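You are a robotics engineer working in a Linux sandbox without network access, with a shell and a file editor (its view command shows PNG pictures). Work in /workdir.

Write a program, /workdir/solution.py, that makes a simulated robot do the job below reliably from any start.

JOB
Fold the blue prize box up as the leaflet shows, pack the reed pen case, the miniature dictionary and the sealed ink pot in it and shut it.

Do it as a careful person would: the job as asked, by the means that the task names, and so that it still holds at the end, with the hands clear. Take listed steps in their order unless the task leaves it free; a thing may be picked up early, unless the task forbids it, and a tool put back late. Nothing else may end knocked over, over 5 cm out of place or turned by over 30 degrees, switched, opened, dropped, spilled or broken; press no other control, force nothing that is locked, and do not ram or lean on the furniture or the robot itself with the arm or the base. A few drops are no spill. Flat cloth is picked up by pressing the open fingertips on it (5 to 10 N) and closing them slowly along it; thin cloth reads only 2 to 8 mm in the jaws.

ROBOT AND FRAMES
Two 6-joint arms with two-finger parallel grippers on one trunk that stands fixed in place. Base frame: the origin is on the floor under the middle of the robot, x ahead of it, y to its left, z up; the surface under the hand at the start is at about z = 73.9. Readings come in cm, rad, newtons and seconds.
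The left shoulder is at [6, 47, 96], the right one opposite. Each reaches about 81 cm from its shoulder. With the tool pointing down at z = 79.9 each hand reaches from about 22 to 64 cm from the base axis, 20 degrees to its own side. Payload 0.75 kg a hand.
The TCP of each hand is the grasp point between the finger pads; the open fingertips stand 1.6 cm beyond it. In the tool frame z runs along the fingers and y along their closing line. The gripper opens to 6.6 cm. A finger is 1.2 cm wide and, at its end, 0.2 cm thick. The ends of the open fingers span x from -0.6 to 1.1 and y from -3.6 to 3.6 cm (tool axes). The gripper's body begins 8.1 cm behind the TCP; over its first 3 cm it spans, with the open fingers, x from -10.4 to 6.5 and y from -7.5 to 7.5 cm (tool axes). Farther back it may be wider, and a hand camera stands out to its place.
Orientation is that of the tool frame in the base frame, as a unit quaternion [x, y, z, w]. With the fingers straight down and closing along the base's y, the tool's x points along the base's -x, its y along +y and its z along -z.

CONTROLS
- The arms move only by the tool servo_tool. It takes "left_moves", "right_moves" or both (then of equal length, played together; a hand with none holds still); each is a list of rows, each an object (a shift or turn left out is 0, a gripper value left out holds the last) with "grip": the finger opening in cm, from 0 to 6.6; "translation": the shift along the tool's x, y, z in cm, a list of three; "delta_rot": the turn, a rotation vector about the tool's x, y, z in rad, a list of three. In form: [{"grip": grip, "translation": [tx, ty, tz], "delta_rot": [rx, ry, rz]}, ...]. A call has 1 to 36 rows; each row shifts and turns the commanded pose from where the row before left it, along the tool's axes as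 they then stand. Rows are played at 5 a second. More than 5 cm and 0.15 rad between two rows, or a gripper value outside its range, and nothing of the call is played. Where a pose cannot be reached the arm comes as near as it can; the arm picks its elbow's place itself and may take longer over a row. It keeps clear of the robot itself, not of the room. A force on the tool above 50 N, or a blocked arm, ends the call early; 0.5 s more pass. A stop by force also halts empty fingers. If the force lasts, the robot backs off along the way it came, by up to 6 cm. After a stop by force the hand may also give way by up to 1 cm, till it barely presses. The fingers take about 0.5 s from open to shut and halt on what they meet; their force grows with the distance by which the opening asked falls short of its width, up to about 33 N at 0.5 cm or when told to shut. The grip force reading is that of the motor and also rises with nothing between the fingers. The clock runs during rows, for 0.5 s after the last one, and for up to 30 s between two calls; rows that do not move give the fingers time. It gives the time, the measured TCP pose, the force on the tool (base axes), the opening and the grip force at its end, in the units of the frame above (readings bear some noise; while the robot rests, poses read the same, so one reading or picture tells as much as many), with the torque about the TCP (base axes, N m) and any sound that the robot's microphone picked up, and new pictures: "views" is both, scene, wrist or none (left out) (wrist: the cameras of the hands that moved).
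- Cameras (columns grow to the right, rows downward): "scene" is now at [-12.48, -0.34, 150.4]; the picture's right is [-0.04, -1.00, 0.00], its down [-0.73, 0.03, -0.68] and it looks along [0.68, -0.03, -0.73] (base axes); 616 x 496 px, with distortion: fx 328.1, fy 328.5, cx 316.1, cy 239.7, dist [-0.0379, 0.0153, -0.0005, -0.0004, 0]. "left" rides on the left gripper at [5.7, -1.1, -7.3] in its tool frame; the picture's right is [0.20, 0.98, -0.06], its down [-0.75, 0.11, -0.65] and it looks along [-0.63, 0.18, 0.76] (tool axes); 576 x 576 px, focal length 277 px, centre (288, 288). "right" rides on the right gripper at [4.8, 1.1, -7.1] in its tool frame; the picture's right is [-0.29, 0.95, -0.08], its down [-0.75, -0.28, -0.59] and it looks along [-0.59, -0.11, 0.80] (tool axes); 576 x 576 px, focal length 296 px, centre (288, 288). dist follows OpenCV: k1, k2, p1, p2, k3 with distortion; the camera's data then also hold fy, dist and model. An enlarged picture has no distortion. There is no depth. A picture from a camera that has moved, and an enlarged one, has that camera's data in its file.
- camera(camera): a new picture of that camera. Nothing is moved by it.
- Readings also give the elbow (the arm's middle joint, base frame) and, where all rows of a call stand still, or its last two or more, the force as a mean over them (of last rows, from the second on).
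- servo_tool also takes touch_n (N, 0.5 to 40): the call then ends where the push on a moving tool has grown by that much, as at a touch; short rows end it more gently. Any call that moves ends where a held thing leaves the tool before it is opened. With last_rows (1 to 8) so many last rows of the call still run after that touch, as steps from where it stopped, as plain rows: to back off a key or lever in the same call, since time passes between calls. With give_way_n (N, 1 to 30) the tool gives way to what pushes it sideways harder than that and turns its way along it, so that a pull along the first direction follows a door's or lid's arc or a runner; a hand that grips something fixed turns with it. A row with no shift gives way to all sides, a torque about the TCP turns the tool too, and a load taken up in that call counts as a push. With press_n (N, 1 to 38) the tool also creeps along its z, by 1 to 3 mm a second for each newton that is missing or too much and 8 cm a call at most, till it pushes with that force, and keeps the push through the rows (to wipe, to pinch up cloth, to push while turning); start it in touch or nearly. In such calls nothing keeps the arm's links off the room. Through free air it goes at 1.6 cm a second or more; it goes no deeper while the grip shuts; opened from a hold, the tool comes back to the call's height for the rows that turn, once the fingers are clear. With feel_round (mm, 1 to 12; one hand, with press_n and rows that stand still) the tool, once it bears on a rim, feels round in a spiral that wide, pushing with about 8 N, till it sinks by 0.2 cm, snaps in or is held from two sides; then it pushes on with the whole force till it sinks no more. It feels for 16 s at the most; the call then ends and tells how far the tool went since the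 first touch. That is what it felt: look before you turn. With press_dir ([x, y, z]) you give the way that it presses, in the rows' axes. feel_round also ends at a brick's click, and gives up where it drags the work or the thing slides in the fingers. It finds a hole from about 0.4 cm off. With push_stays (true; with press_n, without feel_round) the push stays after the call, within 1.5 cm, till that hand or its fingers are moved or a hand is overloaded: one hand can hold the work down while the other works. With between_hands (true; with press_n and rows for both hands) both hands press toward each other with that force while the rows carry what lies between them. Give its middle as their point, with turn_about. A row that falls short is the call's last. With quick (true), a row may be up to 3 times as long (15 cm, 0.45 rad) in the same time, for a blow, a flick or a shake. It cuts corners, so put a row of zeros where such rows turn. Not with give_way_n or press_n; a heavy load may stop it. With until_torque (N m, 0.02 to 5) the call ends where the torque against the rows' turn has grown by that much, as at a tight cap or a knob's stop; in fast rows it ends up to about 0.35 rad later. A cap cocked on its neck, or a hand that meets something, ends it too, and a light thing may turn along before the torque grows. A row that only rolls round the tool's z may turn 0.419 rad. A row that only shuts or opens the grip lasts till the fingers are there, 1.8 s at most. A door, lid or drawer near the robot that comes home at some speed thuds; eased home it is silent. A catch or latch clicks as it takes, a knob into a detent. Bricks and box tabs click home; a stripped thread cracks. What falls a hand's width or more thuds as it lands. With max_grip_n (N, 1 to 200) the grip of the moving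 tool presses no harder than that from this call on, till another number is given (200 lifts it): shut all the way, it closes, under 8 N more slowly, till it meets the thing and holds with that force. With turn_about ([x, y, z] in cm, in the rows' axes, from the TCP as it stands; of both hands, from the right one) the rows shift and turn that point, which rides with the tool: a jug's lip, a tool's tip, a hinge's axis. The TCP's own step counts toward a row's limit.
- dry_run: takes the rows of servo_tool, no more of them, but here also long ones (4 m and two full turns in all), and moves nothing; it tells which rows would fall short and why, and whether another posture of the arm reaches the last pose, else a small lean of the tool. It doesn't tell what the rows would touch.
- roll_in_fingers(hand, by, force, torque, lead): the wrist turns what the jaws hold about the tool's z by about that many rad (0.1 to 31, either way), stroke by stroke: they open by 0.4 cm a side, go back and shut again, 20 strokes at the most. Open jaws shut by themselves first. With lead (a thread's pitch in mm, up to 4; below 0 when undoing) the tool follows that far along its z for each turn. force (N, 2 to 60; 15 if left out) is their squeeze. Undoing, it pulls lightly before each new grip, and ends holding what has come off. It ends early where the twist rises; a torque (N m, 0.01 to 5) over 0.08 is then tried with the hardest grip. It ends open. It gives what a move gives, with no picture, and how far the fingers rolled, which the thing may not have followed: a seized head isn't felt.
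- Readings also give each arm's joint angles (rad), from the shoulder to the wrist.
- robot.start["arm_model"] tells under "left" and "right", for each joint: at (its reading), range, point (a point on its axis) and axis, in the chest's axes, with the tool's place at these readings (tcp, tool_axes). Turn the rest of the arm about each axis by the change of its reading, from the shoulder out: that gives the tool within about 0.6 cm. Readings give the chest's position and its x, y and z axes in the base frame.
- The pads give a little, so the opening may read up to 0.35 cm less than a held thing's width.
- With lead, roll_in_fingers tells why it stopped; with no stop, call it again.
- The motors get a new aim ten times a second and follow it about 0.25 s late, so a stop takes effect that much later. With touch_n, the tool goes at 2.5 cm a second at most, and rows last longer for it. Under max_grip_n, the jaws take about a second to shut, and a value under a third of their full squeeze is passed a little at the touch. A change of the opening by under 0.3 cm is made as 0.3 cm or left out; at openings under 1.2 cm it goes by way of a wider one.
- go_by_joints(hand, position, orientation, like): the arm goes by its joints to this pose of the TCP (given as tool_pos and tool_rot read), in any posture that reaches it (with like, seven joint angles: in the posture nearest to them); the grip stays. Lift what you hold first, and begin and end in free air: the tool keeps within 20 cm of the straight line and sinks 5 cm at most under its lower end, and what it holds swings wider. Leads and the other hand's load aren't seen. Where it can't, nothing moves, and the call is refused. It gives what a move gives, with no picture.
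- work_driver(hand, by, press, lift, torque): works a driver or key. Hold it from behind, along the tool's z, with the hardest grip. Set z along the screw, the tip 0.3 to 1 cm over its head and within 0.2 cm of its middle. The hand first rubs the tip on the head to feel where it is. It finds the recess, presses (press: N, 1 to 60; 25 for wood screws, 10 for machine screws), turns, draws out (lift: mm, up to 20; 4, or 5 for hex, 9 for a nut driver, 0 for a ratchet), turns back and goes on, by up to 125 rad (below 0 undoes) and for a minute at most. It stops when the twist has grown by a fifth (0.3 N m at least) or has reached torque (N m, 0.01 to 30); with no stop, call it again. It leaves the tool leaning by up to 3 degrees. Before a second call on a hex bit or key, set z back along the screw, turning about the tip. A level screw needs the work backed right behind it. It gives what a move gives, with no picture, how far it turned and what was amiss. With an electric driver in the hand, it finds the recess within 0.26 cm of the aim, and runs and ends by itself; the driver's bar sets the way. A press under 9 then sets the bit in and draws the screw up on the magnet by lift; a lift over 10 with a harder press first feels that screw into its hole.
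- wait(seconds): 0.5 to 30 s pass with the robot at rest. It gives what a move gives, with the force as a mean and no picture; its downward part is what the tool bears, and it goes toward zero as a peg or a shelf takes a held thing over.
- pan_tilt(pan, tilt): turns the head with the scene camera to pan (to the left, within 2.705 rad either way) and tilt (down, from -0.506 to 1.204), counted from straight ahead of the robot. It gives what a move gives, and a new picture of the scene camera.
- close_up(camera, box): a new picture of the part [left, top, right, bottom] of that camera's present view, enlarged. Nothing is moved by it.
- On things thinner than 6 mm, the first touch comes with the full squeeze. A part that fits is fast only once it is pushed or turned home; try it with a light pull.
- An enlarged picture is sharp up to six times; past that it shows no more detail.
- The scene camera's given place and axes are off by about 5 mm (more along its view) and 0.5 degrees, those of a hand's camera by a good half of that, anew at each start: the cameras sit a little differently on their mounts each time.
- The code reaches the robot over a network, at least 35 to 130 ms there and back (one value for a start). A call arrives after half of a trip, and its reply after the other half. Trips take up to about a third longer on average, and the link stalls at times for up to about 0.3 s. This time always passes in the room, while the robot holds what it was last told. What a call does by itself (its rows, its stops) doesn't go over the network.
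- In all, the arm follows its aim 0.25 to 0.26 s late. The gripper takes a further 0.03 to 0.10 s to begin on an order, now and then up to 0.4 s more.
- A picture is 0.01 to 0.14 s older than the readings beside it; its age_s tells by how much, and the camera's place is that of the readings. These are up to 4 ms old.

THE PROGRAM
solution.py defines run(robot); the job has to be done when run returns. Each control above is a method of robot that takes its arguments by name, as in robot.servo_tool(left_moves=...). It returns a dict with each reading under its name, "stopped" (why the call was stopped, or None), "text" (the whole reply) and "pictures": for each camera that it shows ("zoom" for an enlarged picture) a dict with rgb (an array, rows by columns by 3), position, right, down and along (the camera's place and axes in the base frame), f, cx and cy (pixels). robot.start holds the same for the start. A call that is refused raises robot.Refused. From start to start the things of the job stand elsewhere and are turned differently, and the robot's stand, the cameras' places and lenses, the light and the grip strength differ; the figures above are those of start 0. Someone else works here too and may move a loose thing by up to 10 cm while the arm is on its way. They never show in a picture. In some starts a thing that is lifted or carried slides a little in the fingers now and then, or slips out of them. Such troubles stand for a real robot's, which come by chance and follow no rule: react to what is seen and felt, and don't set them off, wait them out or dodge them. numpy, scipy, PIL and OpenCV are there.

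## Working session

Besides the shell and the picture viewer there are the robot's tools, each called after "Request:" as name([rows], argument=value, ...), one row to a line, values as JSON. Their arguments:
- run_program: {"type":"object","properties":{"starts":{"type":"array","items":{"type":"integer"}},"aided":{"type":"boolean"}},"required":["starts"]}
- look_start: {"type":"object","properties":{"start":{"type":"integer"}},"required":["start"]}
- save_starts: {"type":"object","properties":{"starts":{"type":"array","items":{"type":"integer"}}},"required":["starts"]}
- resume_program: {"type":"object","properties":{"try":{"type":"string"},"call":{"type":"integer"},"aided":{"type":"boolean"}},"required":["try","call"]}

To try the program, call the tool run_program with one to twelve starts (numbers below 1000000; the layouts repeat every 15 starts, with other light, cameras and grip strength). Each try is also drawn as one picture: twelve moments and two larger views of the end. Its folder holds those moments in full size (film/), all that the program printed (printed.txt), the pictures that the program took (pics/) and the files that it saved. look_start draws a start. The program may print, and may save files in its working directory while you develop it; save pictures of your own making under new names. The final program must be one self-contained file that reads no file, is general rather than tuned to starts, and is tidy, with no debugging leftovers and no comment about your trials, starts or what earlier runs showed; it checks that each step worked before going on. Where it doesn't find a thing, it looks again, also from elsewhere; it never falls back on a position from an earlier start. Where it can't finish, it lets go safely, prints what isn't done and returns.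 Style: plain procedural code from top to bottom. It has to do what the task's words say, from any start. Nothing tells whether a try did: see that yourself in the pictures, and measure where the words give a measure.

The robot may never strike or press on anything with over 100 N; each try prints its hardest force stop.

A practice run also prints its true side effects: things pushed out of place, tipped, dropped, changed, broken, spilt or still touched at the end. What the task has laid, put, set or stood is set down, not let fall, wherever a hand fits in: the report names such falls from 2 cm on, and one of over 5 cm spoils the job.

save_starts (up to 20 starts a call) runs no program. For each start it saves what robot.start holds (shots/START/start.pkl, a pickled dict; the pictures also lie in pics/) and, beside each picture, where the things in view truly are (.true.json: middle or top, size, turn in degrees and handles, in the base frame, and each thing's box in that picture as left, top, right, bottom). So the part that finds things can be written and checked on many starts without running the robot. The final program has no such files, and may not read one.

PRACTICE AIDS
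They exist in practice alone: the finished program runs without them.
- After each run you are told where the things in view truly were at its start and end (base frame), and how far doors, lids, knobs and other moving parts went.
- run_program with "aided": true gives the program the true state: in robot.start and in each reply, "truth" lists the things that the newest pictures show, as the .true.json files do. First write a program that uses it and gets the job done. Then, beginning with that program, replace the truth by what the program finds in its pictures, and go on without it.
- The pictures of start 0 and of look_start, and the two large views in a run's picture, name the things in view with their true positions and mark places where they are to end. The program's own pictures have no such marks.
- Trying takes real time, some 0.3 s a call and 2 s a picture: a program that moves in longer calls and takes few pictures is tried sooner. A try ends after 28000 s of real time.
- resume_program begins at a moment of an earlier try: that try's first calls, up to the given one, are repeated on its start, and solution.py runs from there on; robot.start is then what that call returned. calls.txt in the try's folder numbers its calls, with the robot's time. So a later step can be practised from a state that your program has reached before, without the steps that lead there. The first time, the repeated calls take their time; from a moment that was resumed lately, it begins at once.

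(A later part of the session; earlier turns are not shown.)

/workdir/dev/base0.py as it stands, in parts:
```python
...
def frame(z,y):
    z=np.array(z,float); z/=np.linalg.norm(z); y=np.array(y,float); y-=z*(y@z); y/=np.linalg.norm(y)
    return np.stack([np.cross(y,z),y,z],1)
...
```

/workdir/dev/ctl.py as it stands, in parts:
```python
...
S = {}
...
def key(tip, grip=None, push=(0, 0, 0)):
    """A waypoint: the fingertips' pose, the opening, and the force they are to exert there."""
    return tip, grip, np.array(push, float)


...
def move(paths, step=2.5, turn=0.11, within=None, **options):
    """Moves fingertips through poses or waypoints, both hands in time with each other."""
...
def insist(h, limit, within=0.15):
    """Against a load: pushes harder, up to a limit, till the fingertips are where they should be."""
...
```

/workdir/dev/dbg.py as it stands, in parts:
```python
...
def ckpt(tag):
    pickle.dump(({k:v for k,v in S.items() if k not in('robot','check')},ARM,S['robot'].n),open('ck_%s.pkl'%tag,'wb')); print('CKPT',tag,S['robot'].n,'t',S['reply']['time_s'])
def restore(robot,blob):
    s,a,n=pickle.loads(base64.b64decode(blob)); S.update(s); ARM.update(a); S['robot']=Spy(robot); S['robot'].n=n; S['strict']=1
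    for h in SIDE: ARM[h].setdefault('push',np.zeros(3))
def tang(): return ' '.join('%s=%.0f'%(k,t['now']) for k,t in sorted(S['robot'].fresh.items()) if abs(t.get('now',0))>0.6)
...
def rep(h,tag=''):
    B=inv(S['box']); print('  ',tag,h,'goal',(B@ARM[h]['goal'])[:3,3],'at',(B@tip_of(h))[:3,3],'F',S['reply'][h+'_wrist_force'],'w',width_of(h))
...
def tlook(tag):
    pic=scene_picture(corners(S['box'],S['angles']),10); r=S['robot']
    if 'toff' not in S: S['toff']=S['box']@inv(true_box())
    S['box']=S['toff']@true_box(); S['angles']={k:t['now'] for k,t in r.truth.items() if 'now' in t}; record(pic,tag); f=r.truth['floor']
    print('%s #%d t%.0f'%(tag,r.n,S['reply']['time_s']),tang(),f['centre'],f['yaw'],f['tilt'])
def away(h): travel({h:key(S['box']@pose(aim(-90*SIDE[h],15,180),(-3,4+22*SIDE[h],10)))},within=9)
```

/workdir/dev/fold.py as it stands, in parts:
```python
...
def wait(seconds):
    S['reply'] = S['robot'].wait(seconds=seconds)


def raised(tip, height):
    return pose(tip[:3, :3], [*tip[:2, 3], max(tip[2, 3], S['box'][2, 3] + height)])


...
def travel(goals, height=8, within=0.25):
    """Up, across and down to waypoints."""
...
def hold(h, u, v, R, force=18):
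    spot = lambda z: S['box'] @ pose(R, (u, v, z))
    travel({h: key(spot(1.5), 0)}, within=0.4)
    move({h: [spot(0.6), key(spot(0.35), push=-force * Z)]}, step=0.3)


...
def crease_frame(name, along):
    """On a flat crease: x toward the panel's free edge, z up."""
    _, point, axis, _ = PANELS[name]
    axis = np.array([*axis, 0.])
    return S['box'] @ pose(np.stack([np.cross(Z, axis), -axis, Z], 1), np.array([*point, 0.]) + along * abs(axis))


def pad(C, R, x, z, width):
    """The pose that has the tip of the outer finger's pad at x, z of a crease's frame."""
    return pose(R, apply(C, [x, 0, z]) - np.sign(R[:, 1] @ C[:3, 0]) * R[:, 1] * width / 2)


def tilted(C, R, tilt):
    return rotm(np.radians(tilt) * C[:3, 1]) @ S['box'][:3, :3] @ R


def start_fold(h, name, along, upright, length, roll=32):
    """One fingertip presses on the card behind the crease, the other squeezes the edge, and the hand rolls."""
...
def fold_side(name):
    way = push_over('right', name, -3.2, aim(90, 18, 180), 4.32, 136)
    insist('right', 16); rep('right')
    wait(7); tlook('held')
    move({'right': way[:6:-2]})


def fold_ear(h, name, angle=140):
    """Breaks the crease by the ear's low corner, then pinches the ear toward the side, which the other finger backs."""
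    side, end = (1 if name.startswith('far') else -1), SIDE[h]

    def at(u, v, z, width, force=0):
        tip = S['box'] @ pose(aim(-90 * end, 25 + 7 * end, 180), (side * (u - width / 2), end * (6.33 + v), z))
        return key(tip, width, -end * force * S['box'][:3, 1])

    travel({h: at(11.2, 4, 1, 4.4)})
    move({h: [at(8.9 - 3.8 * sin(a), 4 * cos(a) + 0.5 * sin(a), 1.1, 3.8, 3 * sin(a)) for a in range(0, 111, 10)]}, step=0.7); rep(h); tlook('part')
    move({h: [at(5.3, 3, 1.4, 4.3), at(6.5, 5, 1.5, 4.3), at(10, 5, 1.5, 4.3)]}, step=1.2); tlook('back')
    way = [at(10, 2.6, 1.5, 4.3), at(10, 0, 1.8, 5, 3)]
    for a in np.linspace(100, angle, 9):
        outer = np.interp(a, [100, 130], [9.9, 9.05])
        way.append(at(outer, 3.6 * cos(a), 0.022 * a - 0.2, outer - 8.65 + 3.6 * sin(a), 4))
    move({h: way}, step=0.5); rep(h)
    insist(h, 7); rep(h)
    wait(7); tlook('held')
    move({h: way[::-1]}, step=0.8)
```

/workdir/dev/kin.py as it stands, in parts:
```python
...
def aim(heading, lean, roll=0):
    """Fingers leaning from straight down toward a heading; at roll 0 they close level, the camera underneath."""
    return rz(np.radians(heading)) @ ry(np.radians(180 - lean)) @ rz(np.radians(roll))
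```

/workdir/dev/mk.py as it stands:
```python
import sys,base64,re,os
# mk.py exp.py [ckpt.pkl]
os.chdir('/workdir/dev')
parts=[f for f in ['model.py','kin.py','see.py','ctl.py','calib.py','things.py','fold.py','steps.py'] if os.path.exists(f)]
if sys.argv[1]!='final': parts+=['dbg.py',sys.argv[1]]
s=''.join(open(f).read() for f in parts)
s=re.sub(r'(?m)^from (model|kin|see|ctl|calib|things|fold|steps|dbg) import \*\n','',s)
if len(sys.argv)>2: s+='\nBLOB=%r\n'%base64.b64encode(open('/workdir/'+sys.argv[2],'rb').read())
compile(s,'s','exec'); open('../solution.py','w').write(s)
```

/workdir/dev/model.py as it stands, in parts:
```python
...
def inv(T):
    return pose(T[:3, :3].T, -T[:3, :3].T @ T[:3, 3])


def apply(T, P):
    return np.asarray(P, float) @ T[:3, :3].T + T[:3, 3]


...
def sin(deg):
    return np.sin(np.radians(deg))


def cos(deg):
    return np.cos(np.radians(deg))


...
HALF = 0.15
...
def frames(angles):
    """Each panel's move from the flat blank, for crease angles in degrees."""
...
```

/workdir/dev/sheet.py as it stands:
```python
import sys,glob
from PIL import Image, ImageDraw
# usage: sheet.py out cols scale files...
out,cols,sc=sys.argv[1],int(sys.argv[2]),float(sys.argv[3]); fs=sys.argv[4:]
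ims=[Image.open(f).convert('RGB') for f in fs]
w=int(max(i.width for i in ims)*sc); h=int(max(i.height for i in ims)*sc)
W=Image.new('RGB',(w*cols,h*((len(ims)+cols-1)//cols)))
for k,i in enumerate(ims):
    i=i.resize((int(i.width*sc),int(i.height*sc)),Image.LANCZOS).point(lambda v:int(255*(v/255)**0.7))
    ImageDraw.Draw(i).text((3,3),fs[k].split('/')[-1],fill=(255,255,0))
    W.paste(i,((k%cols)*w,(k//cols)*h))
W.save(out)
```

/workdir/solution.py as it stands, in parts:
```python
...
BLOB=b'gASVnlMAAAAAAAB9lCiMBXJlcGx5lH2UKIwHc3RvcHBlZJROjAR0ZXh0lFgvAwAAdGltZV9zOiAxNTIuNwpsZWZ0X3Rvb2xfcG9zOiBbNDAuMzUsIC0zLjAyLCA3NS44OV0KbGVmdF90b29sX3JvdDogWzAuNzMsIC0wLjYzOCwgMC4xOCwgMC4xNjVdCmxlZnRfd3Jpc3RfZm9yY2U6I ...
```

Request:
resume_program(try="023_start0", call=78, aided=true)

```text
start 0: the program ran to its end; ended at 302 s after 68 calls; force stops 0; side effects: none; picture: runs/026_start0/film.png
truly, at the start (base frame, cm): blue prize box middle [42.5, -12.3, 74.0], turned 2.0 degrees; reed pen case middle [42.8, 24.4, 75.0], turned -2.0 degrees; blue prize box inside top [42.5, -12.2, 74.2], turned 2.0 degrees; miniature dictionary middle [56.5, -37.8, 75.1], turned -62.0 degrees; sealed ink pot middle [36.2, -35.0, 75.5], turned -133.0 degrees; blue prize box inner wall middle [43.0, -26.1, 74.0], turned to 0.0 degrees (shut 90.0, open 0.0); blue prize box wall top middle [42.9, -23.6, 74.0], turned to -0.0 degrees (shut 90.0, open 0.0); blue prize box left front ear middle [32.0, -21.7, 74.0], turned to -0.0 degrees (shut 90.0, open 0.0); blue prize box front wall middle [42.8, -21.2, 74.0], turned to -0.0 degrees (shut 90.0, open 0.0); blue prize box left lid wing middle [32.1, 4.7, 74.0], turned to 0.0 degrees (shut 90.0, open 0.0);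 blue prize box lid middle [41.9, 4.8, 74.0], turned to -0.0 degrees (shut 90.0, open 0.0); blue prize box left back ear middle [31.4, -3.9, 74.0], turned to 0.0 degrees (shut 90.0, open 0.0); blue prize box back wall middle [42.2, -3.5, 74.0], turned to -0.0 degrees (shut 90.0, open 0.0); blue prize box left side middle [31.7, -12.7, 74.0], turned to 0.0 degrees (shut 90.0, open 0.0); blue prize box lid flap middle [41.7, 12.6, 74.0], turned to 0.0 degrees (shut 90.0, open 0.0); blue prize box right front ear middle [53.6, -21.0, 74.0], turned to -0.0 degrees (shut 90.0, open 0.0)
truly, at the end (base frame, cm): blue prize box middle [39.1, -8.2, 74.0], turned -7.0 degrees; reed pen case middle [42.8, 24.4, 75.0], turned -2.0 degrees; blue prize box inside top [39.1, -8.1, 74.2], turned -7.0 degrees; miniature dictionary middle [56.5, -37.8, 75.1], turned -62.0 degrees; sealed ink pot middle [36.2, -35.0, 75.5], turned -133.0 degrees; blue prize box lid flap middle [42.0, 16.6, 74.0], turned to 0.0 degrees (shut 90.0, open 0.0); blue prize box inner wall middle [37.6, -21.9, 74.0], turned to 0.7 degrees (shut 90.0, open 0.0); blue prize box wall top middle [37.8, -19.5, 74.0], turned to -0.2 degrees (shut 90.0, open 0.0); blue prize box left front ear middle [31.9, -14.2, 76.7], turned to 80.7 degrees (shut 90.0, open 0.0); blue prize box front wall middle [38.1, -17.0, 74.0], turned to -0.2 degrees (shut 90.0, open 0.0); blue prize box lid middle [41.1, 8.8, 74.0], turned to 0.0 degrees (shut 90.0, open 0.0); blue prize box left lid wing middle [31.4, 10.2, 74.0], turned to 0.0 degrees (shut 90.0, open 0.0); blue prize box right front ear middle [44.7, -15.4, 76.6], turned to 86.1 degrees (shut 90.0, open 0.0); blue prize box right lid wing middle [50.8, 7.9, 74.0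], turned to 0.0 degrees (shut 90.0, open 0.0); blue prize box left side middle [30.1, -7.2, 76.1], turned to 77.0 degrees (shut 90.0, open 0.0); blue prize box back wall middle [40.1, 0.5, 74.0], turned to 0.1 degrees (shut 90.0, open 0.0)
truly, parts that move: blue prize box inner wall turns from 90 (shut) to 0 (open) degrees: 0 at the start, 0 to 0.9 on the way, 0.7 at the end; blue prize box wall top turns from 90 (shut) to 0 (open) degrees: -0 at the start, -0.2 to 2.7 on the way, -0.2 at the end; blue prize box left front ear turns from 90 (shut) to 0 (open) degrees: -0 at the start, -0 to 138.2 on the way, 80.7 at the end; blue prize box front wall turns from 90 (shut) to 0 (open) degrees: -0 at the start, -0.2 to 1.1 on the way, -0.2 at the end; blue prize box left lid wing turns from 90 (shut) to 0 (open) degrees: 0 at the start, 0 to 0 on the way, 0 at the end; blue prize box lid turns from 90 (shut) to 0 (open) degrees: -0 at the start, -0.2 to 0.2 on the way, 0 at the end; blue prize box left back ear turns from 90 (shut) to 0 (open) degrees: 0 at the start, 0 to 144.8 on the way, 85.3 at the end; blue prize box back wall turns from 90 (shut) to 0 (open) degrees: -0 at the start, -0.8 to 0.2 on the way, 0.1 at the end
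r=87 near=77 [40.0, -8.8, 74.0] -2.0 0
    right goal [-3.43 -5.43  1.1 ] at [-3.26 -5.28  0.97] F [-5.7, -5.4, 1.7] w 3.82
part #90 t181 far=79 near=77 near_fe=116 [39.9, -8.8, 74.0] -2.0 0
back #92 t183 far=79 near=69 near_fe=58 [39.9, -8.8, 74.0] -2.0 0
    right goal [-7.69 -3.57  2.88] at [-7.68 -3.44  2.57] F [-0.6, -2.7, -3.8] w 2.52
    right goal [-7.69 -3.57  2.88] at [-7.73 -3.39  2.99] F [3.5, 4.7, -1.0] w 2.77
held #96 t197 far=79 near=91 near_fe=138 [40.1, -8.1, 74.0] -6.0 0
free #98 t201 far=79 near=77 near_fe=81 [40.1, -8.1, 74.0] -6.0 0
    right goal [ 3.43 -5.43  1.1 ] at [ 3.51 -5.26  1.03] F [-6.2, -6.0, 2.6] w 3.82
part #103 t210 far=78 far_fe=122 near=77 near_fe=81 [40.1, -8.2, 74.0] -6.0 0
back #105 t213 far=75 far_fe=62 near=77 near_fe=81 [40.1, -8.2, 74.0] -6.0 0
    right goal [ 7.69 -3.57  2.88] at [ 7.77 -3.2   2.68] F [-8.8, -7.4, 1.0] w 2.7
    right goal [ 7.69 -3.57  2.88] at [ 7.79 -3.5   3.03] F [-1.0, -0.4, -5.1] w 2.74
held #110 t227 far=84 far_fe=146 near=77 near_fe=81 [40.1, -8.2, 74.0] -6.0 0
free #112 t230 far=78 far_fe=86 near=77 near_fe=81 [40.1, -8.2, 74.0] -6.0 0
hold #117 t239 far=78 far_fe=86 near=77 near_fe=81 [39.1, -7.9, 74.0] -6.0 0
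    left goal [-3.43  5.43  1.1 ] at [-3.41  5.3   1.19] F [-4.8, 7.0, 2.9] w 3.74
part #122 t248 far_fe=86 near=76 near_be=116 near_fe=81 [39.1, -7.9, 74.0] -6.0 0
back #124 t250 far=78 far_fe=86 near=75 near_be=59 near_fe=81 [39.1, -7.9, 74.0] -6.0 0
    left goal [-7.69  3.57  2.88] at [-7.63  3.4   3.11] F [-5.3, 8.2, 2.2] w 2.7
    left goal [-7.69  3.57  2.88] at [-7.82  3.56  2.85] F [1.7, -2.3, 2.2] w 2.7
held #128 t264 far=78 far_fe=86 near=85 near_be=144 near_fe=81 [39.1, -7.9, 74.0] -6.0 0
free #130 t268 far=78 far_fe=86 near=77 near_be=85 near_fe=81 [39.1, -7.9, 74.0] -6.0 0
    left goal [3.43 5.43 1.1 ] at [3.34 5.25 1.3 ] F [-7.5, 7.3, 2.1] w 3.85
part #133 t275 far=78 far_be=117 far_fe=86 near_be=85 near_fe=81 [39.2, -7.9, 74.0] -6.0 0
back #135 t278 far=77 far_be=59 far_fe=86 near_fe=81 [39.2, -7.9, 74.0] -6.0 0
    left goal [7.69 3.57 2.88] at [7.61 3.42 2.8 ] F [-10.2, 11.3, 2.0] w 2.59
    left goal [7.69 3.57 2.88] at [7.89 3.23 3.75] F [-5.1, 3.4, -2.7] w 2.59
held #141 t293 far=83 far_be=148 far_fe=86 inner=1 near_be=85 near_fe=81 top=3 [39.2, -7.9, 74.7] -6.0 4
free #143 t296 far=80 far_be=88 far_fe=86 inner=1 near_be=85 near_fe=81 [39.1, -7.9, 74.0] -6.0 0
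ears #146 t302 far_fe=86 inner=1 near=77 near_fe=81 [39.1, -8.2, 74.0] -7.0 0
CKPT c 146 t 301.9
```

```bash
cd /workdir; python3 - <<'E'
s=open('dev/fold.py').read()
s=s.replace("    insist(h, 7); rep(h)\n","").replace("0.022 * a - 0.2","0.015 * a + 0.4").replace("; rep(h); tlook('part')","").replace("; tlook('back')","")
open('dev/fold.py','w').write(s)
E
cat > dev/e10.py <<'E'
def run(robot):
    restore(robot,BLOB)
    up=aim(0,0,0)
    start_fold('right','inner',0,up,4.12,roll=26); tlook('free')
    away('right'); hold('left',0,0.5,aim(-90,35,180),22); tlook('hold'); ckpt('d')
    C=crease_frame('front',0)
    R=tilted(C,up,45)
    travel({'right':key(pad(C,R,10,0.3,6.6),6.6)})
    move({'right':[key(pad(C,R,10,0.1,6.6)),key(pad(C,R,8.6,0.1,6.6))]},step=0.3); rep('right'); tlook('under')
    for i in range(7):
        F=inv(C)@S['box']@frames(S['angles'])['inner']
        p=apply(F,[0,-14.7,0.6+0.15*i])
        move({'right':[pad(C,R,p[0],p[2],6.6)]},step=0.3); rep('right'); tlook('up')
E
python3 dev/mk.py e10.py runs/026_start0/ck_c.pkl && python3 dev/fake.py | grep -B1 CHECK
```

```text
-- free 151
   CHECK 154 {'left low': -0.6}
```

Request:
resume_program(try="026_start0", call=146, aided=true)

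```text
start 0: the program ran to its end; ended at 351 s after 33 calls; force stops 0; side effects: prize is still touched; prize inner is still touched; picture: runs/027_start0/film.png
truly, at the start (base frame, cm): blue prize box middle [42.5, -12.3, 74.0], turned 2.0 degrees; reed pen case middle [42.8, 24.4, 75.0], turned -2.0 degrees; blue prize box inside top [42.5, -12.2, 74.2], turned 2.0 degrees; miniature dictionary middle [56.5, -37.8, 75.1], turned -62.0 degrees; sealed ink pot middle [36.2, -35.0, 75.5], turned -133.0 degrees; blue prize box inner wall middle [43.0, -26.1, 74.0], turned to 0.0 degrees (shut 90.0, open 0.0); blue prize box wall top middle [42.9, -23.6, 74.0], turned to -0.0 degrees (shut 90.0, open 0.0); blue prize box left front ear middle [32.0, -21.7, 74.0], turned to -0.0 degrees (shut 90.0, open 0.0); blue prize box front wall middle [42.8, -21.2, 74.0], turned to -0.0 degrees (shut 90.0, open 0.0); blue prize box left lid wing middle [32.1, 4.7, 74.0], turned to 0.0 degrees (shut 90.0, open 0.0); blue prize box lid middle [41.9, 4.8, 74.0], turned to -0.0 degrees (shut 90.0, open 0.0); blue prize box left back ear middle [31.4, -3.9, 74.0], turned to 0.0 degrees (shut 90.0, open 0.0); blue prize box back wall middle [42.2, -3.5, 74.0], turned to -0.0 degrees (shut 90.0, open 0.0); blue prize box left side middle [31.7, -12.7, 74.0], turned to 0.0 degrees (shut 90.0, open 0.0); blue prize box lid flap middle [41.7, 12.6, 74.0], turned to 0.0 degrees (shut 90.0, open 0.0); blue prize box right front ear middle [53.6, -21.0, 74.0], turned to -0.0 degrees (shut 90.0, open 0.0)
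truly, at the end (base frame, cm): blue prize box middle [39.6, -6.5, 74.0], turned -5.0 degrees; reed pen case middle [42.8, 24.4, 75.0], turned -2.0 degrees; blue prize box inside top [39.6, -6.3, 74.2], turned -5.0 degrees; miniature dictionary middle [56.5, -37.8, 75.1], turned -62.0 degrees; sealed ink pot middle [36.2, -35.0, 75.5], turned -133.0 degrees; blue prize box inner wall middle [38.4, -19.1, 77.4], turned to 14.6 degrees (shut 90.0, open 0.0); blue prize box wall top middle [38.6, -17.4, 75.7], turned to 13.6 degrees (shut 90.0, open 0.0); blue prize box back wall middle [40.4, 2.3, 74.0], turned to 0.0 degrees (shut 90.0, open 0.0); blue prize box front wall middle [38.8, -15.1, 74.7], turned to 19.8 degrees (shut 90.0, open 0.0); blue prize box right back ear middle [46.8, -0.7, 76.6], turned to 87.9 degrees (shut 90.0, open 0.0); blue prize box left back ear middle [33.4, 0.6, 76.6], turned to 85.2 degrees (shut 90.0, open 0.0); blue prize box right side middle [48.6, -7.3, 76.1], turned to 79.5 degrees (shut 90.0, open 0.0); blue prize box left side middle [30.5, -5.6, 76.1], turned to 77.0 degrees (shut 90.0, open 0.0); blue prize box right front ear middle [45.4, -13.5, 76.6], turned to 86.0 degrees (shut 90.0, open 0.0); blue prize box left front ear middle [32.5, -12.6, 76.7], turned to 80.6 degrees (shut 90.0, open 0.0); blue prize box lid middle [41.1, 10.6, 74.0], turned to -0.0 degrees (shut 90.0, open 0.0)
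truly, parts that move: blue prize box inner wall turns from 90 (shut) to 0 (open) degrees: 0 at the start, 0 to 18.5 on the way, 14.6 at the end; blue prize box wall top turns from 90 (shut) to 0 (open) degrees: -0 at the start, -0.2 to 15.9 on the way, 13.6 at the end; blue prize box left front ear turns from 90 (shut) to 0 (open) degrees: -0 at the start, -0 to 138.2 on the way, 80.6 at the end; blue prize box front wall turns from 90 (shut) to 0 (open) degrees: -0 at the start, -0.2 to 19.8 on the way, 19.8 at the end; blue prize box left lid wing turns from 90 (shut) to 0 (open) degrees: 0 at the start, 0 to 0 on the way, 0 at the end; blue prize box lid turns from 90 (shut) to 0 (open) degrees: -0 at the start, -0.2 to 0.2 on the way, -0 at the end; blue prize box left back ear turns from 90 (shut) to 0 (open) degrees: 0 at the start, 0 to 144.8 on the way, 85.2 at the end; blue prize box back wall turns from 90 (shut) to 0 (open) degrees: -0 at the start, -0.8 to 0.2 on the way, 0 at the end
   start inner 5.04
rolled #152 t320 far=80 far_be=88 far_fe=86 inner=18 near=77 near_fe=81 top=16 [39.5, -7.6, 74.0] -6.0 0
free #155 t322 far=80 far_fe=86 inner=3 near=77 near_fe=81 [39.7, -6.8, 74.0] -5.0 0
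   CHECK 158 {'left low': -0.6}
hold #159 t332 far=80 far_be=88 far_fe=86 inner=3 near=77 near_be=85 near_fe=81 [39.6, -6.7, 74.0] -5.0 0
CKPT d 159 t 331.6
    right goal [  0.   -12.92   2.43] at [  0.3  -13.23   2.35] F [-9.2, -10.7, 10.9] w 6.59
under #165 t340 far=80 far_be=88 far_fe=86 inner=3 near=77 near_be=85 near_fe=81 [39.6, -6.6, 74.0] -5.0 0
    right goal [  0.01 -12.33   3.12] at [  0.32 -13.14   2.5 ] F [-1.1, -10.6, -5.1] w 6.59
up #167 t342 far=80 far_be=88 far_fe=86 inner=4 near=77 near_be=85 near_fe=81 top=2 [39.6, -6.5, 74.0] -5.0 0
    right goal [  0.02 -12.27   3.42] at [  0.35 -13.18   2.78] F [-3.4, -11.4, -4.3] w 6.59
up #169 t343 far=80 far_be=88 far_fe=86 inner=6 near=77 near_be=85 near_fe=81 top=4 [39.6, -6.5, 74.0] -5.0 0
    right goal [  0.02 -12.16   3.79] at [  0.36 -13.09   3.14] F [-2.9, -10.3, -4.4] w 6.59
up #171 t344 far=80 far_be=88 far_fe=86 inner=8 near=77 near_be=85 near_fe=81 top=6 [39.6, -6.5, 74.0] -5.0 0
    right goal [  0.02 -12.01   4.21] at [  0.38 -12.78   3.71] F [-2.5, -7.7, -4.3] w 6.59
up #173 t346 far=80 far_be=88 far_fe=86 front=4 inner=10 near=77 near_be=85 near_fe=81 top=8 [39.6, -6.5, 74.0] -5.0 0
    right goal [  0.02 -11.7    5.  ] at [  0.38 -12.27   4.58] F [-2.3, -6.4, -4.1] w 6.59
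up #175 t347 far=80 far_be=88 far_fe=86 front=9 inner=11 near=77 near_be=85 near_fe=81 top=10 [39.6, -6.5, 74.0] -5.0 0
    right goal [  0.02 -11.2    5.91] at [  0.41 -11.7    5.6 ] F [-1.0, -5.3, -5.3] w 6.59
up #177 t349 far=80 far_be=88 far_fe=86 front=14 inner=14 near=77 near_be=85 near_fe=81 top=12 [39.6, -6.5, 74.0] -5.0 0
    right goal [  0.02 -10.49   6.78] at [  0.37 -11.04   6.37] F [-0.1, -5.5, -4.1] w 6.59
up #179 t350 far=80 far_be=88 far_fe=86 front=20 inner=15 near=77 near_be=85 near_fe=81 top=14 [39.6, -6.5, 74.0] -5.0 0
```

```bash
cd /workdir; cat >> dev/fold.py <<'E'


def wall_spot(front, top, inner, up=3.0):
    """A spot on the inner wall's outer face, as x, z of the front crease's frame."""
    p = apply(frames(dict(front=front, top=top, inner=inner))['inner'], [0, -11.64 - up, -HALF])
    return -6.65 - p[1], p[2]


def raise_front():
    C = crease_frame('front', 0)
    R = tilted(C, aim(0, 0, 0), 45)
    travel({'right': key(pad(C, R, 10.2, 0.4, 6.6), 6.6)})
    way = [pad(C, R, 10, 0.1, 6.6), pad(C, R, 8.1, 0.1, 6.6)]
    for a in np.linspace(6, 92, 16):
        width = np.interp(a, [30, 80], [6.6, 3])
        way.append(key(pad(C, R, *wall_spot(a, 6 + 0.3 * a, 6 + 0.2 * a), width), width, 3 * apply(C, [-sin(1.5 * a), 0, cos(1.5 * a)]) - 3 * C[:3, 3]))
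    move({'right': way[:9]}, step=0.6); rep('right'); tlook('half')
    move({'right': way[9:]}, step=0.6); rep('right')
    wait(7); tlook('held')
    move({'right': way[:6:-2]})


def roll_front():
    C = crease_frame('front', 0)

    def at(front, top, inner, force=3):
        x, z = wall_spot(front, top, inner)
        slope = front + top + inner
        tilt = np.interp(slope, [180, 250], [24, 0])
        width = min((0.15 - x) / cos(tilt), 4.2) if slope > 175 else 4.2
        return key(pad(C, tilted(C, aim(0, 0, 0), tilt), x, z, -width), width, force * C[:3, :3] @ [-max(sin(slope), 0), 0, cos(slope)])

    move({'right': [at(30, 15, 10, 0)]})
    move({'right': [at(a, 0.55 * a, 0.35 * a) for a in range(40, 91, 10)]}, step=0.6); rep('right'); tlook('flat')
    for lo, hi in ((0.1, 0.4), (0.5, 0.7), (0.8, 1)):
        move({'right': [at(90, 50 + 40 * t, 32 + 58 * t, 5) for t in np.arange(lo, hi + .01, 0.05)]}, step=0.4, max_grip_n=20); rep('right'); tlook('roll')
    move({'right': [key(at(90, 90, 90)[0], 0.4)] * 4}); rep('right'); tlook('squeezed')
    move({'right': [key(at(90, 90, 90)[0], 3)] * 2 + [raised(at(90, 90, 90)[0], 8)]}, max_grip_n=200)
E
cat > dev/e10.py <<'E'
def run(robot):
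    restore(robot,BLOB)
    up=aim(0,0,0)
    start_fold('right','inner',0,up,4.12,roll=42); tlook('free')
    away('right'); hold('left',0,1.5,aim(-90,40,-90),22); tlook('hold'); ckpt('d')
    raise_front(); tlook('free'); ckpt('e')
    roll_front(); tlook('free'); away('right'); away('left'); tlook('front'); ckpt('f')
E
python3 dev/mk.py e10.py runs/026_start0/ck_c.pkl && python3 dev/fake.py | grep -B1 CHECK
```

```text
-- roll 162
   CHECK 163 {'hands': -0.5}
```

```bash
cd /workdir; sed -i "s/hold('left',0,1.5/hold('left',0,2.2/" dev/e10.py; python3 - <<'E'
s=open('/workdir/dev/dbg.py').read()
s=s.replace("""    print('%s #%d t%.0f'%(tag,r.n,S['reply']['time_s']),tang(),f['centre'],f['yaw'],f['tilt'])""","""    old=S.get('shown',{}); ch={k:v for k,v in S['angles'].items() if abs(v-old.get(k,0))>1.5}; S['shown']={**old,**ch}
    print('%s #%d t%.0f'%(tag,r.n,S['reply']['time_s']),' '.join('%s=%.0f'%kv for kv in sorted(ch.items())),f['centre'],f['yaw'],f['tilt'] or '')""")
open('/workdir/dev/dbg.py','w').write(s)
E
python3 dev/mk.py e10.py runs/026_start0/ck_c.pkl
```

```text
(no output)
```

Request:
resume_program(try="026_start0", call=146, aided=true)

```text
start 0: the program ran to its end; ended at 339 s after 15 calls; force stops 1, the hardest at 50 N; side effects: prize is still touched; picture: runs/028_start0/film.png
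truly, at the start (base frame, cm): blue prize box middle [42.5, -12.3, 74.0], turned 2.0 degrees; reed pen case middle [42.8, 24.4, 75.0], turned -2.0 degrees; blue prize box inside top [42.5, -12.2, 74.2], turned 2.0 degrees; miniature dictionary middle [56.5, -37.8, 75.1], turned -62.0 degrees; sealed ink pot middle [36.2, -35.0, 75.5], turned -133.0 degrees; blue prize box inner wall middle [43.0, -26.1, 74.0], turned to 0.0 degrees (shut 90.0, open 0.0); blue prize box wall top middle [42.9, -23.6, 74.0], turned to -0.0 degrees (shut 90.0, open 0.0); blue prize box left front ear middle [32.0, -21.7, 74.0], turned to -0.0 degrees (shut 90.0, open 0.0); blue prize box front wall middle [42.8, -21.2, 74.0], turned to -0.0 degrees (shut 90.0, open 0.0); blue prize box left lid wing middle [32.1, 4.7, 74.0], turned to 0.0 degrees (shut 90.0, open 0.0); blue prize box lid middle [41.9, 4.8, 74.0], turned to -0.0 degrees (shut 90.0, open 0.0); blue prize box left back ear middle [31.4, -3.9, 74.0], turned to 0.0 degrees (shut 90.0, open 0.0); blue prize box back wall middle [42.2, -3.5, 74.0], turned to -0.0 degrees (shut 90.0, open 0.0); blue prize box left side middle [31.7, -12.7, 74.0], turned to 0.0 degrees (shut 90.0, open 0.0); blue prize box lid flap middle [41.7, 12.6, 74.0], turned to 0.0 degrees (shut 90.0, open 0.0); blue prize box right front ear middle [53.6, -21.0, 74.0], turned to -0.0 degrees (shut 90.0, open 0.0)
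truly, at the end (base frame, cm): blue prize box middle [40.0, -6.0, 74.0], turned -5.0 degrees; reed pen case middle [42.8, 24.4, 75.0], turned -2.0 degrees; blue prize box inside top [40.0, -5.8, 74.2], turned -5.0 degrees; miniature dictionary middle [56.5, -37.8, 75.1], turned -62.0 degrees; sealed ink pot middle [36.2, -35.0, 75.5], turned -133.0 degrees; blue prize box inner wall middle [38.9, -19.6, 74.7], turned to 17.2 degrees (shut 90.0, open 0.0); blue prize box wall top middle [39.1, -17.3, 74.0], turned to 2.3 degrees (shut 90.0, open 0.0); blue prize box back wall middle [40.8, 2.8, 74.0], turned to 0.0 degrees (shut 90.0, open 0.0); blue prize box front wall middle [39.3, -14.8, 74.0], turned to 0.0 degrees (shut 90.0, open 0.0); blue prize box right back ear middle [47.2, -0.1, 76.6], turned to 87.9 degrees (shut 90.0, open 0.0); blue prize box left back ear middle [33.8, 1.1, 76.6], turned to 85.2 degrees (shut 90.0, open 0.0); blue prize box right side middle [49.0, -6.7, 76.1], turned to 79.5 degrees (shut 90.0, open 0.0); blue prize box left side middle [30.9, -5.2, 76.1], turned to 77.0 degrees (shut 90.0, open 0.0); blue prize box right front ear middle [45.9, -13.0, 76.6], turned to 85.9 degrees (shut 90.0, open 0.0); blue prize box left front ear middle [33.0, -12.2, 76.7], turned to 80.6 degrees (shut 90.0, open 0.0); blue prize box lid middle [41.4, 11.1, 74.0], turned to -0.0 degrees (shut 90.0, open 0.0)
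truly, parts that move: blue prize box inner wall turns from 90 (shut) to 0 (open) degrees: 0 at the start, 0 to 42.6 on the way, 17.2 at the end; blue prize box wall top turns from 90 (shut) to 0 (open) degrees: -0 at the start, -0.2 to 11.6 on the way, 2.3 at the end; blue prize box left front ear turns from 90 (shut) to 0 (open) degrees: -0 at the start, -0 to 80.7 on the way, 80.6 at the end; blue prize box front wall turns from 90 (shut) to 0 (open) degrees: -0 at the start, -0.2 to -0 on the way, 0 at the end; blue prize box left lid wing turns from 90 (shut) to 0 (open) degrees: 0 at the start, 0 to 0 on the way, 0 at the end; blue prize box lid turns from 90 (shut) to 0 (open) degrees: -0 at the start, -0 to -0 on the way, -0 at the end; blue prize box left back ear turns from 90 (shut) to 0 (open) degrees: 0 at the start, 0 to 85.2 on the way, 85.2 at the end; blue prize box back wall turns from 90 (shut) to 0 (open) degrees: -0 at the start, -0 to 0.1 on the way, 0 at the end
   start inner 4.79
rolled #152 t320 far=80 far_be=88 far_fe=86 inner=43 near=77 near_fe=81 top=11 [39.7, -7.3, 74.0] -5.0 
free #155 t322 inner=17 top=2 [40.0, -6.0, 74.0] -5.0 
hold #159 t332 near_be=85 [40.0, -6.0, 74.0] -5.0 
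CKPT d 159 t 332.3
   [161 339s] stopped in row 7 (right hand): the force on the tool passed its limit at 50 N (the readings are from after the stop); the commanded pose is now the measured one
```

```bash
cd /workdir; python3 - <<'E'
s=open('/workdir/dev/fold.py').read()
s=s.replace("key(pad(C, R, 10.2, 0.4, 6.6), 6.6)})","key(pad(C, R, 10, 0.7, 6.6), 6.6)}, within=0.15)").replace("[pad(C, R, 10, 0.1, 6.6), pad(C, R, 8.1, 0.1, 6.6)]","[pad(C, R, 8.3, 0.65, 6.6)]").replace("6 + 0.3 * a, 6 + 0.2 * a","4 + 0.15 * a, 22 + 0.2 * a").replace("np.linspace(6, 92, 16)","np.linspace(2, 92, 16)")
open('/workdir/dev/fold.py','w').write(s)
E
cat > dev/e10.py <<'E'
def run(robot):
    restore(robot,BLOB)
    raise_front(); tlook('free'); ckpt('e')
    roll_front(); tlook('free'); away('right'); away('left'); tlook('front'); ckpt('f')
E
python3 dev/mk.py e10.py runs/028_start0/ck_d.pkl
```

```text
(no output)
```

Request:
resume_program(try="028_start0", call=159, aided=true)

```text
start 0: the program ran to its end; ended at 381 s after 26 calls; force stops 0; side effects: none; picture: runs/029_start0/film.png
truly, at the start (base frame, cm): blue prize box middle [42.5, -12.3, 74.0], turned 2.0 degrees; reed pen case middle [42.8, 24.4, 75.0], turned -2.0 degrees; blue prize box inside top [42.5, -12.2, 74.2], turned 2.0 degrees; miniature dictionary middle [56.5, -37.8, 75.1], turned -62.0 degrees; sealed ink pot middle [36.2, -35.0, 75.5], turned -133.0 degrees; blue prize box inner wall middle [43.0, -26.1, 74.0], turned to 0.0 degrees (shut 90.0, open 0.0); blue prize box wall top middle [42.9, -23.6, 74.0], turned to -0.0 degrees (shut 90.0, open 0.0); blue prize box left front ear middle [32.0, -21.7, 74.0], turned to -0.0 degrees (shut 90.0, open 0.0); blue prize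 box front wall middle [42.8, -21.2, 74.0], turned to -0.0 degrees (shut 90.0, open 0.0); blue prize box left lid wing middle [32.1, 4.7, 74.0], turned to 0.0 degrees (shut 90.0, open 0.0); blue prize box lid middle [41.9, 4.8, 74.0], turned to -0.0 degrees (shut 90.0, open 0.0); blue prize box left back ear middle [31.4, -3.9, 74.0], turned to 0.0 degrees (shut 90.0, open 0.0); blue prize box back wall middle [42.2, -3.5, 74.0], turned to -0.0 degrees (shut 90.0, open 0.0); blue prize box left side middle [31.7, -12.7, 74.0], turned to 0.0 degrees (shut 90.0, open 0.0); blue prize box lid flap middle [41.7, 12.6, 74.0], turned to 0.0 degrees (shut 90.0, open 0.0); blue prize box right front ear middle [53.6, -21.0, 74.0], turned to -0.0 degrees (shut 90.0, open 0.0)
truly, at the end (base frame, cm): blue prize box middle [39.3, -5.0, 74.0], turned -5.0 degrees; reed pen case middle [42.8, 24.4, 75.0], turned -2.0 degrees; blue prize box inside top [39.4, -4.8, 74.2], turned -5.0 degrees; sealed ink pot middle [36.2, -35.0, 75.5], turned -133.0 degrees; blue prize box inner wall middle [38.5, -15.1, 80.1], turned to 18.2 degrees (shut 90.0, open 0.0); blue prize box lid flap middle [41.5, 19.9, 74.0], turned to 0.0 degrees (shut 90.0, open 0.0); blue prize box wall top middle [38.5, -14.4, 77.8], turned to 5.3 degrees (shut 90.0, open 0.0); blue prize box lid middle [40.8, 12.0, 74.0], turned to -0.0 degrees (shut 90.0, open 0.0); blue prize box front wall middle [38.7, -13.0, 75.7], turned to 53.1 degrees (shut 90.0, open 0.0); blue prize box left lid wing middle [31.1, 13.2, 74.0], turned to 0.0 degrees (shut 90.0, open 0.0); blue prize box left front ear middle [32.1, -11.2, 76.8], turned to 80.8 degrees (shut 90.0, open 0.0); blue prize box right front ear middle [45.2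, -12.1, 76.7], turned to 86.1 degrees (shut 90.0, open 0.0); blue prize box right lid wing middle [50.6, 11.5, 74.0], turned to 0.0 degrees (shut 90.0, open 0.0); blue prize box back wall middle [40.1, 3.8, 74.0], turned to 0.0 degrees (shut 90.0, open 0.0); blue prize box left back ear middle [33.0, 2.1, 76.7], turned to 85.2 degrees (shut 90.0, open 0.0); blue prize box left side middle [30.1, -4.2, 76.1], turned to 74.0 degrees (shut 90.0, open 0.0)
truly, parts that move: blue prize box inner wall turns from 90 (shut) to 0 (open) degrees: 0 at the start, 0 to 42.6 on the way, 18.2 at the end; blue prize box wall top turns from 90 (shut) to 0 (open) degrees: -0 at the start, -0.2 to 16.5 on the way, 5.3 at the end; blue prize box left front ear turns from 90 (shut) to 0 (open) degrees: -0 at the start, -0 to 106 on the way, 80.8 at the end; blue prize box front wall turns from 90 (shut) to 0 (open) degrees: -0 at the start, -0.2 to 94.2 on the way, 53.1 at the end; blue prize box left lid wing turns from 90 (shut) to 0 (open) degrees: 0 at the start, 0 to 0 on the way, 0 at the end; blue prize box lid turns from 90 (shut) to 0 (open) degrees: -0 at the start, -0 to -0 on the way, -0 at the end; blue prize box left back ear turns from 90 (shut) to 0 (open) degrees: 0 at the start, 0 to 85.2 on the way, 85.2 at the end; blue prize box back wall turns from 90 (shut) to 0 (open) degrees: -0 at the start, -0 to 0.1 on the way, 0 at the end
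    right goal [ 0.   -8.56  8.5 ] at [ 0.04 -8.68  8.46] F [-0.7, -3.5, -4.8] w 5.65
half #164 t343 front=43 inner=30 top=10 [40.0, -6.0, 74.0] -5.0 
    right goal [ 0.   -2.68  7.63] at [ 0.09 -2.65  7.58] F [-6.1, -6.6, 6.8] w 3.02
held #167 t354 far_fe=113 front=94 inner=40 near=75 near_fe=106 top=16 [40.0, -5.9, 74.0] -5.0 
free #169 t356 far_fe=86 front=54 inner=20 near_fe=81 top=6 [40.0, -5.9, 74.0] -5.0 
CKPT e 169 t 356.2
    right goal [ 0.   -5.12  4.52] at [ 0.08 -5.67  3.94] F [-5.6, -7.3, 3.7] w 4.21
flat #172 t362 front=76 inner=16 near_fe=85 top=4 [40.0, -5.9, 74.0] -5.0 
    right goal [ 0.   -5.1   2.76] at [-0.15 -5.86  1.89] F [-5.1, -7.8, 1.1] w 3.64
roll #174 t365 front=69 near_fe=82 [40.0, -5.9, 74.0] -5.0 
   CHECK 175 {'hands': -0.1}
    right goal [ 0.   -5.6   1.85] at [ 0.01 -6.15  1.19] F [-7.5, -8.5, 3.0] w 2.41
roll #176 t367 front=78 near_fe=86 [40.0, -5.9, 74.0] -5.0 
    right goal [ 0.   -6.32  1.32] at [ 0.07 -6.4   1.11] F [6.2, 3.5, -1.9] w 0.97
roll #178 t369 far_fe=89 front=88 near_fe=89 [40.0, -5.9, 74.0] -5.0 
    right goal [ 0.   -6.31  1.32] at [ 0.09 -6.6   1.13] F [4.2, 2.6, -0.6] w 0.43
squeezed #180 t370 inner=14 top=2 [40.1, -5.9, 74.0] -5.0 
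free #182 t373 far_fe=86 front=72 inner=17 near_fe=84 top=5 [40.1, -5.9, 74.0] -5.0 
front #185 t381 front=53 near_fe=81 [39.3, -5.0, 74.0] -5.0 
CKPT f 185 t 380.9
```

```bash
cd /workdir; python3 - <<'E'
s=open('/workdir/dev/fold.py').read()
s=s.replace("4.32, 136)","4.32, 151)").replace("    move({'right': [at(30, 15, 10, 0)]})\n","    travel({'right': at(35, 5, 15, 0)}, height=11)\n")
s=s.replace("""    move({'right': way[:9]}, step=0.6); rep('right'); tlook('half')
    move({'right': way[9:]}, step=0.6); rep('right')
""","""    move({'right': way}, step=0.6)
""").replace("    move({h: way}, step=0.5); rep(h)\n","    move({h: way}, step=0.5)\n")
open('/workdir/dev/fold.py','w').write(s)
E
cat > dev/e10.py <<'E'
def run(robot):
    restore(robot,BLOB)
    for name in ('near','far'):
        fold_side(name); tlook('free')
    ckpt('b')
    for name in ('near_fe','far_fe'):
        fold_ear('right',name); tlook('free')
    away('left'); hold('right',0,-11,aim(80,28,180),22); tlook('hold')
    for name in ('near_be','far_be'):
        fold_ear('left',name); tlook('free')
    away('right'); away('left'); tlook('ears'); ckpt('c')
    start_fold('right','inner',0,aim(0,0,0),4.12,roll=42); tlook('free')
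    away('right'); hold('left',0,2.2,aim(-90,40,-90),22); tlook('hold'); ckpt('d')
    raise_front(); tlook('free'); ckpt('e')
    roll_front(); tlook('free'); away('right'); away('left'); tlook('front'); ckpt('f')
E
python3 dev/mk.py e10.py runs/023_start0/ck_a.pkl; python3 dev/fake.py | grep -B1 CHECK
```

```text
   CHECK 63 {'hands': -0.3}
--
-- roll 114
   CHECK 115 {'hands': -0.2}
```

Request:
resume_program(try="023_start0", call=61, aided=true)

```text
start 0: the program ran to its end; ended at 359 s after 107 calls; force stops 0; side effects: none; picture: runs/030_start0/film.png
truly, at the start (base frame, cm): blue prize box middle [42.5, -12.3, 74.0], turned 2.0 degrees; reed pen case middle [42.8, 24.4, 75.0], turned -2.0 degrees; blue prize box inside top [42.5, -12.2, 74.2], turned 2.0 degrees; miniature dictionary middle [56.5, -37.8, 75.1], turned -62.0 degrees; sealed ink pot middle [36.2, -35.0, 75.5], turned -133.0 degrees; blue prize box inner wall middle [43.0, -26.1, 74.0], turned to 0.0 degrees (shut 90.0, open 0.0); blue prize box wall top middle [42.9, -23.6, 74.0], turned to -0.0 degrees (shut 90.0, open 0.0); blue prize box left front ear middle [32.0, -21.7, 74.0], turned to -0.0 degrees (shut 90.0, open 0.0); blue prize box front wall middle [42.8, -21.2, 74.0], turned to -0.0 degrees (shut 90.0, open 0.0); blue prize box left lid wing middle [32.1, 4.7, 74.0], turned to 0.0 degrees (shut 90.0, open 0.0); blue prize box lid middle [41.9, 4.8, 74.0], turned to -0.0 degrees (shut 90.0, open 0.0); blue prize box left back ear middle [31.4, -3.9, 74.0], turned to 0.0 degrees (shut 90.0, open 0.0); blue prize box back wall middle [42.2, -3.5, 74.0], turned to -0.0 degrees (shut 90.0, open 0.0); blue prize box left side middle [31.7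, -12.7, 74.0], turned to 0.0 degrees (shut 90.0, open 0.0); blue prize box lid flap middle [41.7, 12.6, 74.0], turned to 0.0 degrees (shut 90.0, open 0.0); blue prize box right front ear middle [53.6, -21.0, 74.0], turned to -0.0 degrees (shut 90.0, open 0.0)
truly, at the end (base frame, cm): blue prize box middle [39.2, -4.6, 74.0], turned 0.0 degrees; reed pen case middle [42.8, 24.4, 75.0], turned -2.0 degrees; blue prize box inside top [39.2, -4.4, 74.2], turned 0.0 degrees; sealed ink pot middle [36.2, -35.0, 75.5], turned -133.0 degrees; blue prize box lid flap middle [39.1, 20.4, 74.0], turned to 0.0 degrees (shut 90.0, open 0.0); blue prize box wall top middle [39.2, -14.0, 77.8], turned to 24.5 degrees (shut 90.0, open 0.0); blue prize box inner wall middle [39.2, -12.3, 79.3], turned to 67.7 degrees (shut 90.0, open 0.0); blue prize box lid middle [39.1, 12.5, 74.0], turned to -0.0 degrees (shut 90.0, open 0.0); blue prize box front wall middle [39.2, -12.6, 75.7], turned to 52.6 degrees (shut 90.0, open 0.0); blue prize box left lid wing middle [29.3, 12.8, 74.0], turned to 0.0 degrees (shut 90.0, open 0.0); blue prize box left front ear middle [33.1, -11.1, 76.3], turned to 86.5 degrees (shut 90.0, open 0.0); blue prize box right front ear middle [45.3, -11.0, 76.3], turned to 87.2 degrees (shut 90.0, open 0.0); blue prize box right lid wing middle [48.9, 12.8, 74.0], turned to 0.0 degrees (shut 90.0, open 0.0); blue prize box back wall middle [39.1, 4.2, 74.0], turned to -0.0 degrees (shut 90.0, open 0.0); blue prize box left back ear middle [32.8, 1.9, 76.3], turned to 85.6 degrees (shut 90.0, open 0.0); blue prize box left side middle [30.4, -4.6, 76.2], turned to 86.6 degrees (shut 90.0, open 0.0)
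truly, parts that move: blue prize box inner wall turns from 90 (shut) to 0 (open) degrees: 0 at the start, 0 to 123.9 on the way, 67.7 at the end; blue prize box wall top turns from 90 (shut) to 0 (open) degrees: -0 at the start, -0.5 to 49.2 on the way, 24.5 at the end; blue prize box left front ear turns from 90 (shut) to 0 (open) degrees: -0 at the start, -31.2 to 146.5 on the way, 86.5 at the end; blue prize box front wall turns from 90 (shut) to 0 (open) degrees: -0 at the start, -1.1 to 92 on the way, 52.6 at the end; blue prize box left lid wing turns from 90 (shut) to 0 (open) degrees: 0 at the start, 0 to 0 on the way, 0 at the end; blue prize box lid turns from 90 (shut) to 0 (open) degrees: -0 at the start, -0.2 to 0.2 on the way, -0 at the end; blue prize box left back ear turns from 90 (shut) to 0 (open) degrees: 0 at the start, -31.1 to 145 on the way, 85.6 at the end; blue prize box back wall turns from 90 (shut) to 0 (open) degrees: -0 at the start, -0.6 to 0.2 on the way, -0 at the end
-8.1, 11.3] w 6.59
    right goal [-2.79 -3.2   1.88] at [-2.53 -3.04  2.29] F [-1.2, -1.7, 19.4] w 6.59
held #68 t130 far=17 near=147 near_be=-31 near_fe=-31 [40.5, -8.6, 74.0] 0.0 
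free #70 t132 near=87 near_be=-14 near_fe=-14 [40.5, -8.6, 74.0] 0.0 
    right goal [ 2.79 -3.2   1.88] at [ 3.47 -3.11  2.63] F [4.1, 1.1, 7.5] w 6.59
    right goal [ 2.79 -3.2   1.88] at [ 3.02 -3.15  2.19] F [7.4, 1.7, 14.1] w 6.59
held #81 t153 far=145 far_be=-25 far_fe=-25 [40.3, -8.6, 74.0] -1.0 
free #83 t155 far=86 far_be=-10 far_fe=-10 [40.3, -8.6, 74.0] -1.0 
CKPT b 83 t 155.2
held #90 t179 near_fe=146 [40.3, -8.6, 74.0] -1.0 
free #92 t182 near=85 near_fe=87 [40.3, -8.6, 74.0] -1.0 
held #100 t206 far_fe=149 [40.2, -8.6, 74.0] -1.0 
free #102 t210 far=82 far_fe=87 [40.2, -8.6, 74.0] -1.0 
hold #107 t218  [39.6, -8.1, 74.0] 0.0 
held #115 t242 near=90 near_be=145 [39.6, -8.1, 74.1] 0.0 
free #117 t245 near=84 near_be=86 [39.6, -8.1, 74.0] 0.0 
held #123 t268 far=88 far_be=148 [39.6, -8.2, 74.1] 0.0 
free #125 t271 far=84 far_be=87 [39.6, -8.2, 74.0] 0.0 
ears #128 t277  [39.2, -8.6, 74.0] -1.0 
CKPT c 128 t 277.0
   start inner 4.9
rolled #135 t296 inner=45 top=11 [39.8, -7.9, 74.0] -1.0 
free #138 t299 inner=19 top=1 [39.9, -5.6, 74.0] 0.0 
hold #142 t308  [39.9, -5.6, 74.0] 0.0 
CKPT d 142 t 308.4
held #150 t331 far_fe=91 front=91 inner=46 near_fe=91 top=21 [39.9, -5.6, 74.0] 0.0 
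free #152 t333 far_fe=87 front=52 inner=25 near_fe=86 top=10 [39.9, -5.6, 74.0] 0.0 
CKPT e 152 t 333.2
    right goal [ 0.   -5.12  4.52] at [ 0.08 -5.7   3.92] F [-6.1, -9.3, 6.5] w 4.18
flat #155 t340 far_fe=108 front=92 inner=48 near_fe=109 top=45 [39.9, -5.6, 74.0] 0.0 
    right goal [ 0.   -5.1   2.76] at [ 0.19 -5.36  4.  ] F [-15.5, -16.6, 24.5] w 3.46
roll #157 t343 inner=50 top=49 [39.9, -5.6, 74.0] 0.0 
    right goal [ 0.   -5.6   1.85] at [ 0.26 -5.31  4.01] F [-14.2, -14.4, 30.2] w 2.7
roll #159 t345 far_fe=103 inner=76 near_fe=104 top=35 [39.9, -5.5, 74.0] 0.0 
   CHECK 160 {'hands': -0.2}
    right goal [-0.   -6.42  1.32] at [ 0.45 -6.01  3.6 ] F [-4.4, -2.4, 19.2] w 1.44
roll #161 t347 far=86 far_fe=92 inner=110 near=86 near_fe=92 top=37 [40.0, -5.5, 74.0] 0.0 
    right goal [-0.15 -6.41  1.32] at [ 0.41 -6.14  3.6 ] F [-5.5, -5.2, 18.0] w 1.12
squeezed #163 t348 far_fe=90 inner=124 near_fe=90 top=33 [40.1, -5.5, 74.0] 1.0 
free #165 t351 far_fe=87 front=53 inner=68 near_fe=87 top=24 [40.1, -5.5, 74.0] 1.0 
front #168 t359  [39.2, -4.6, 74.0] 0.0 
CKPT f 168 t 358.9
```

```bash
cd /workdir; python3 dev/sheet.py view/a.png 3 0.8 runs/030_start0/s_{152,155,157,159,163,168}*.png
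```

```text
(no output)
```

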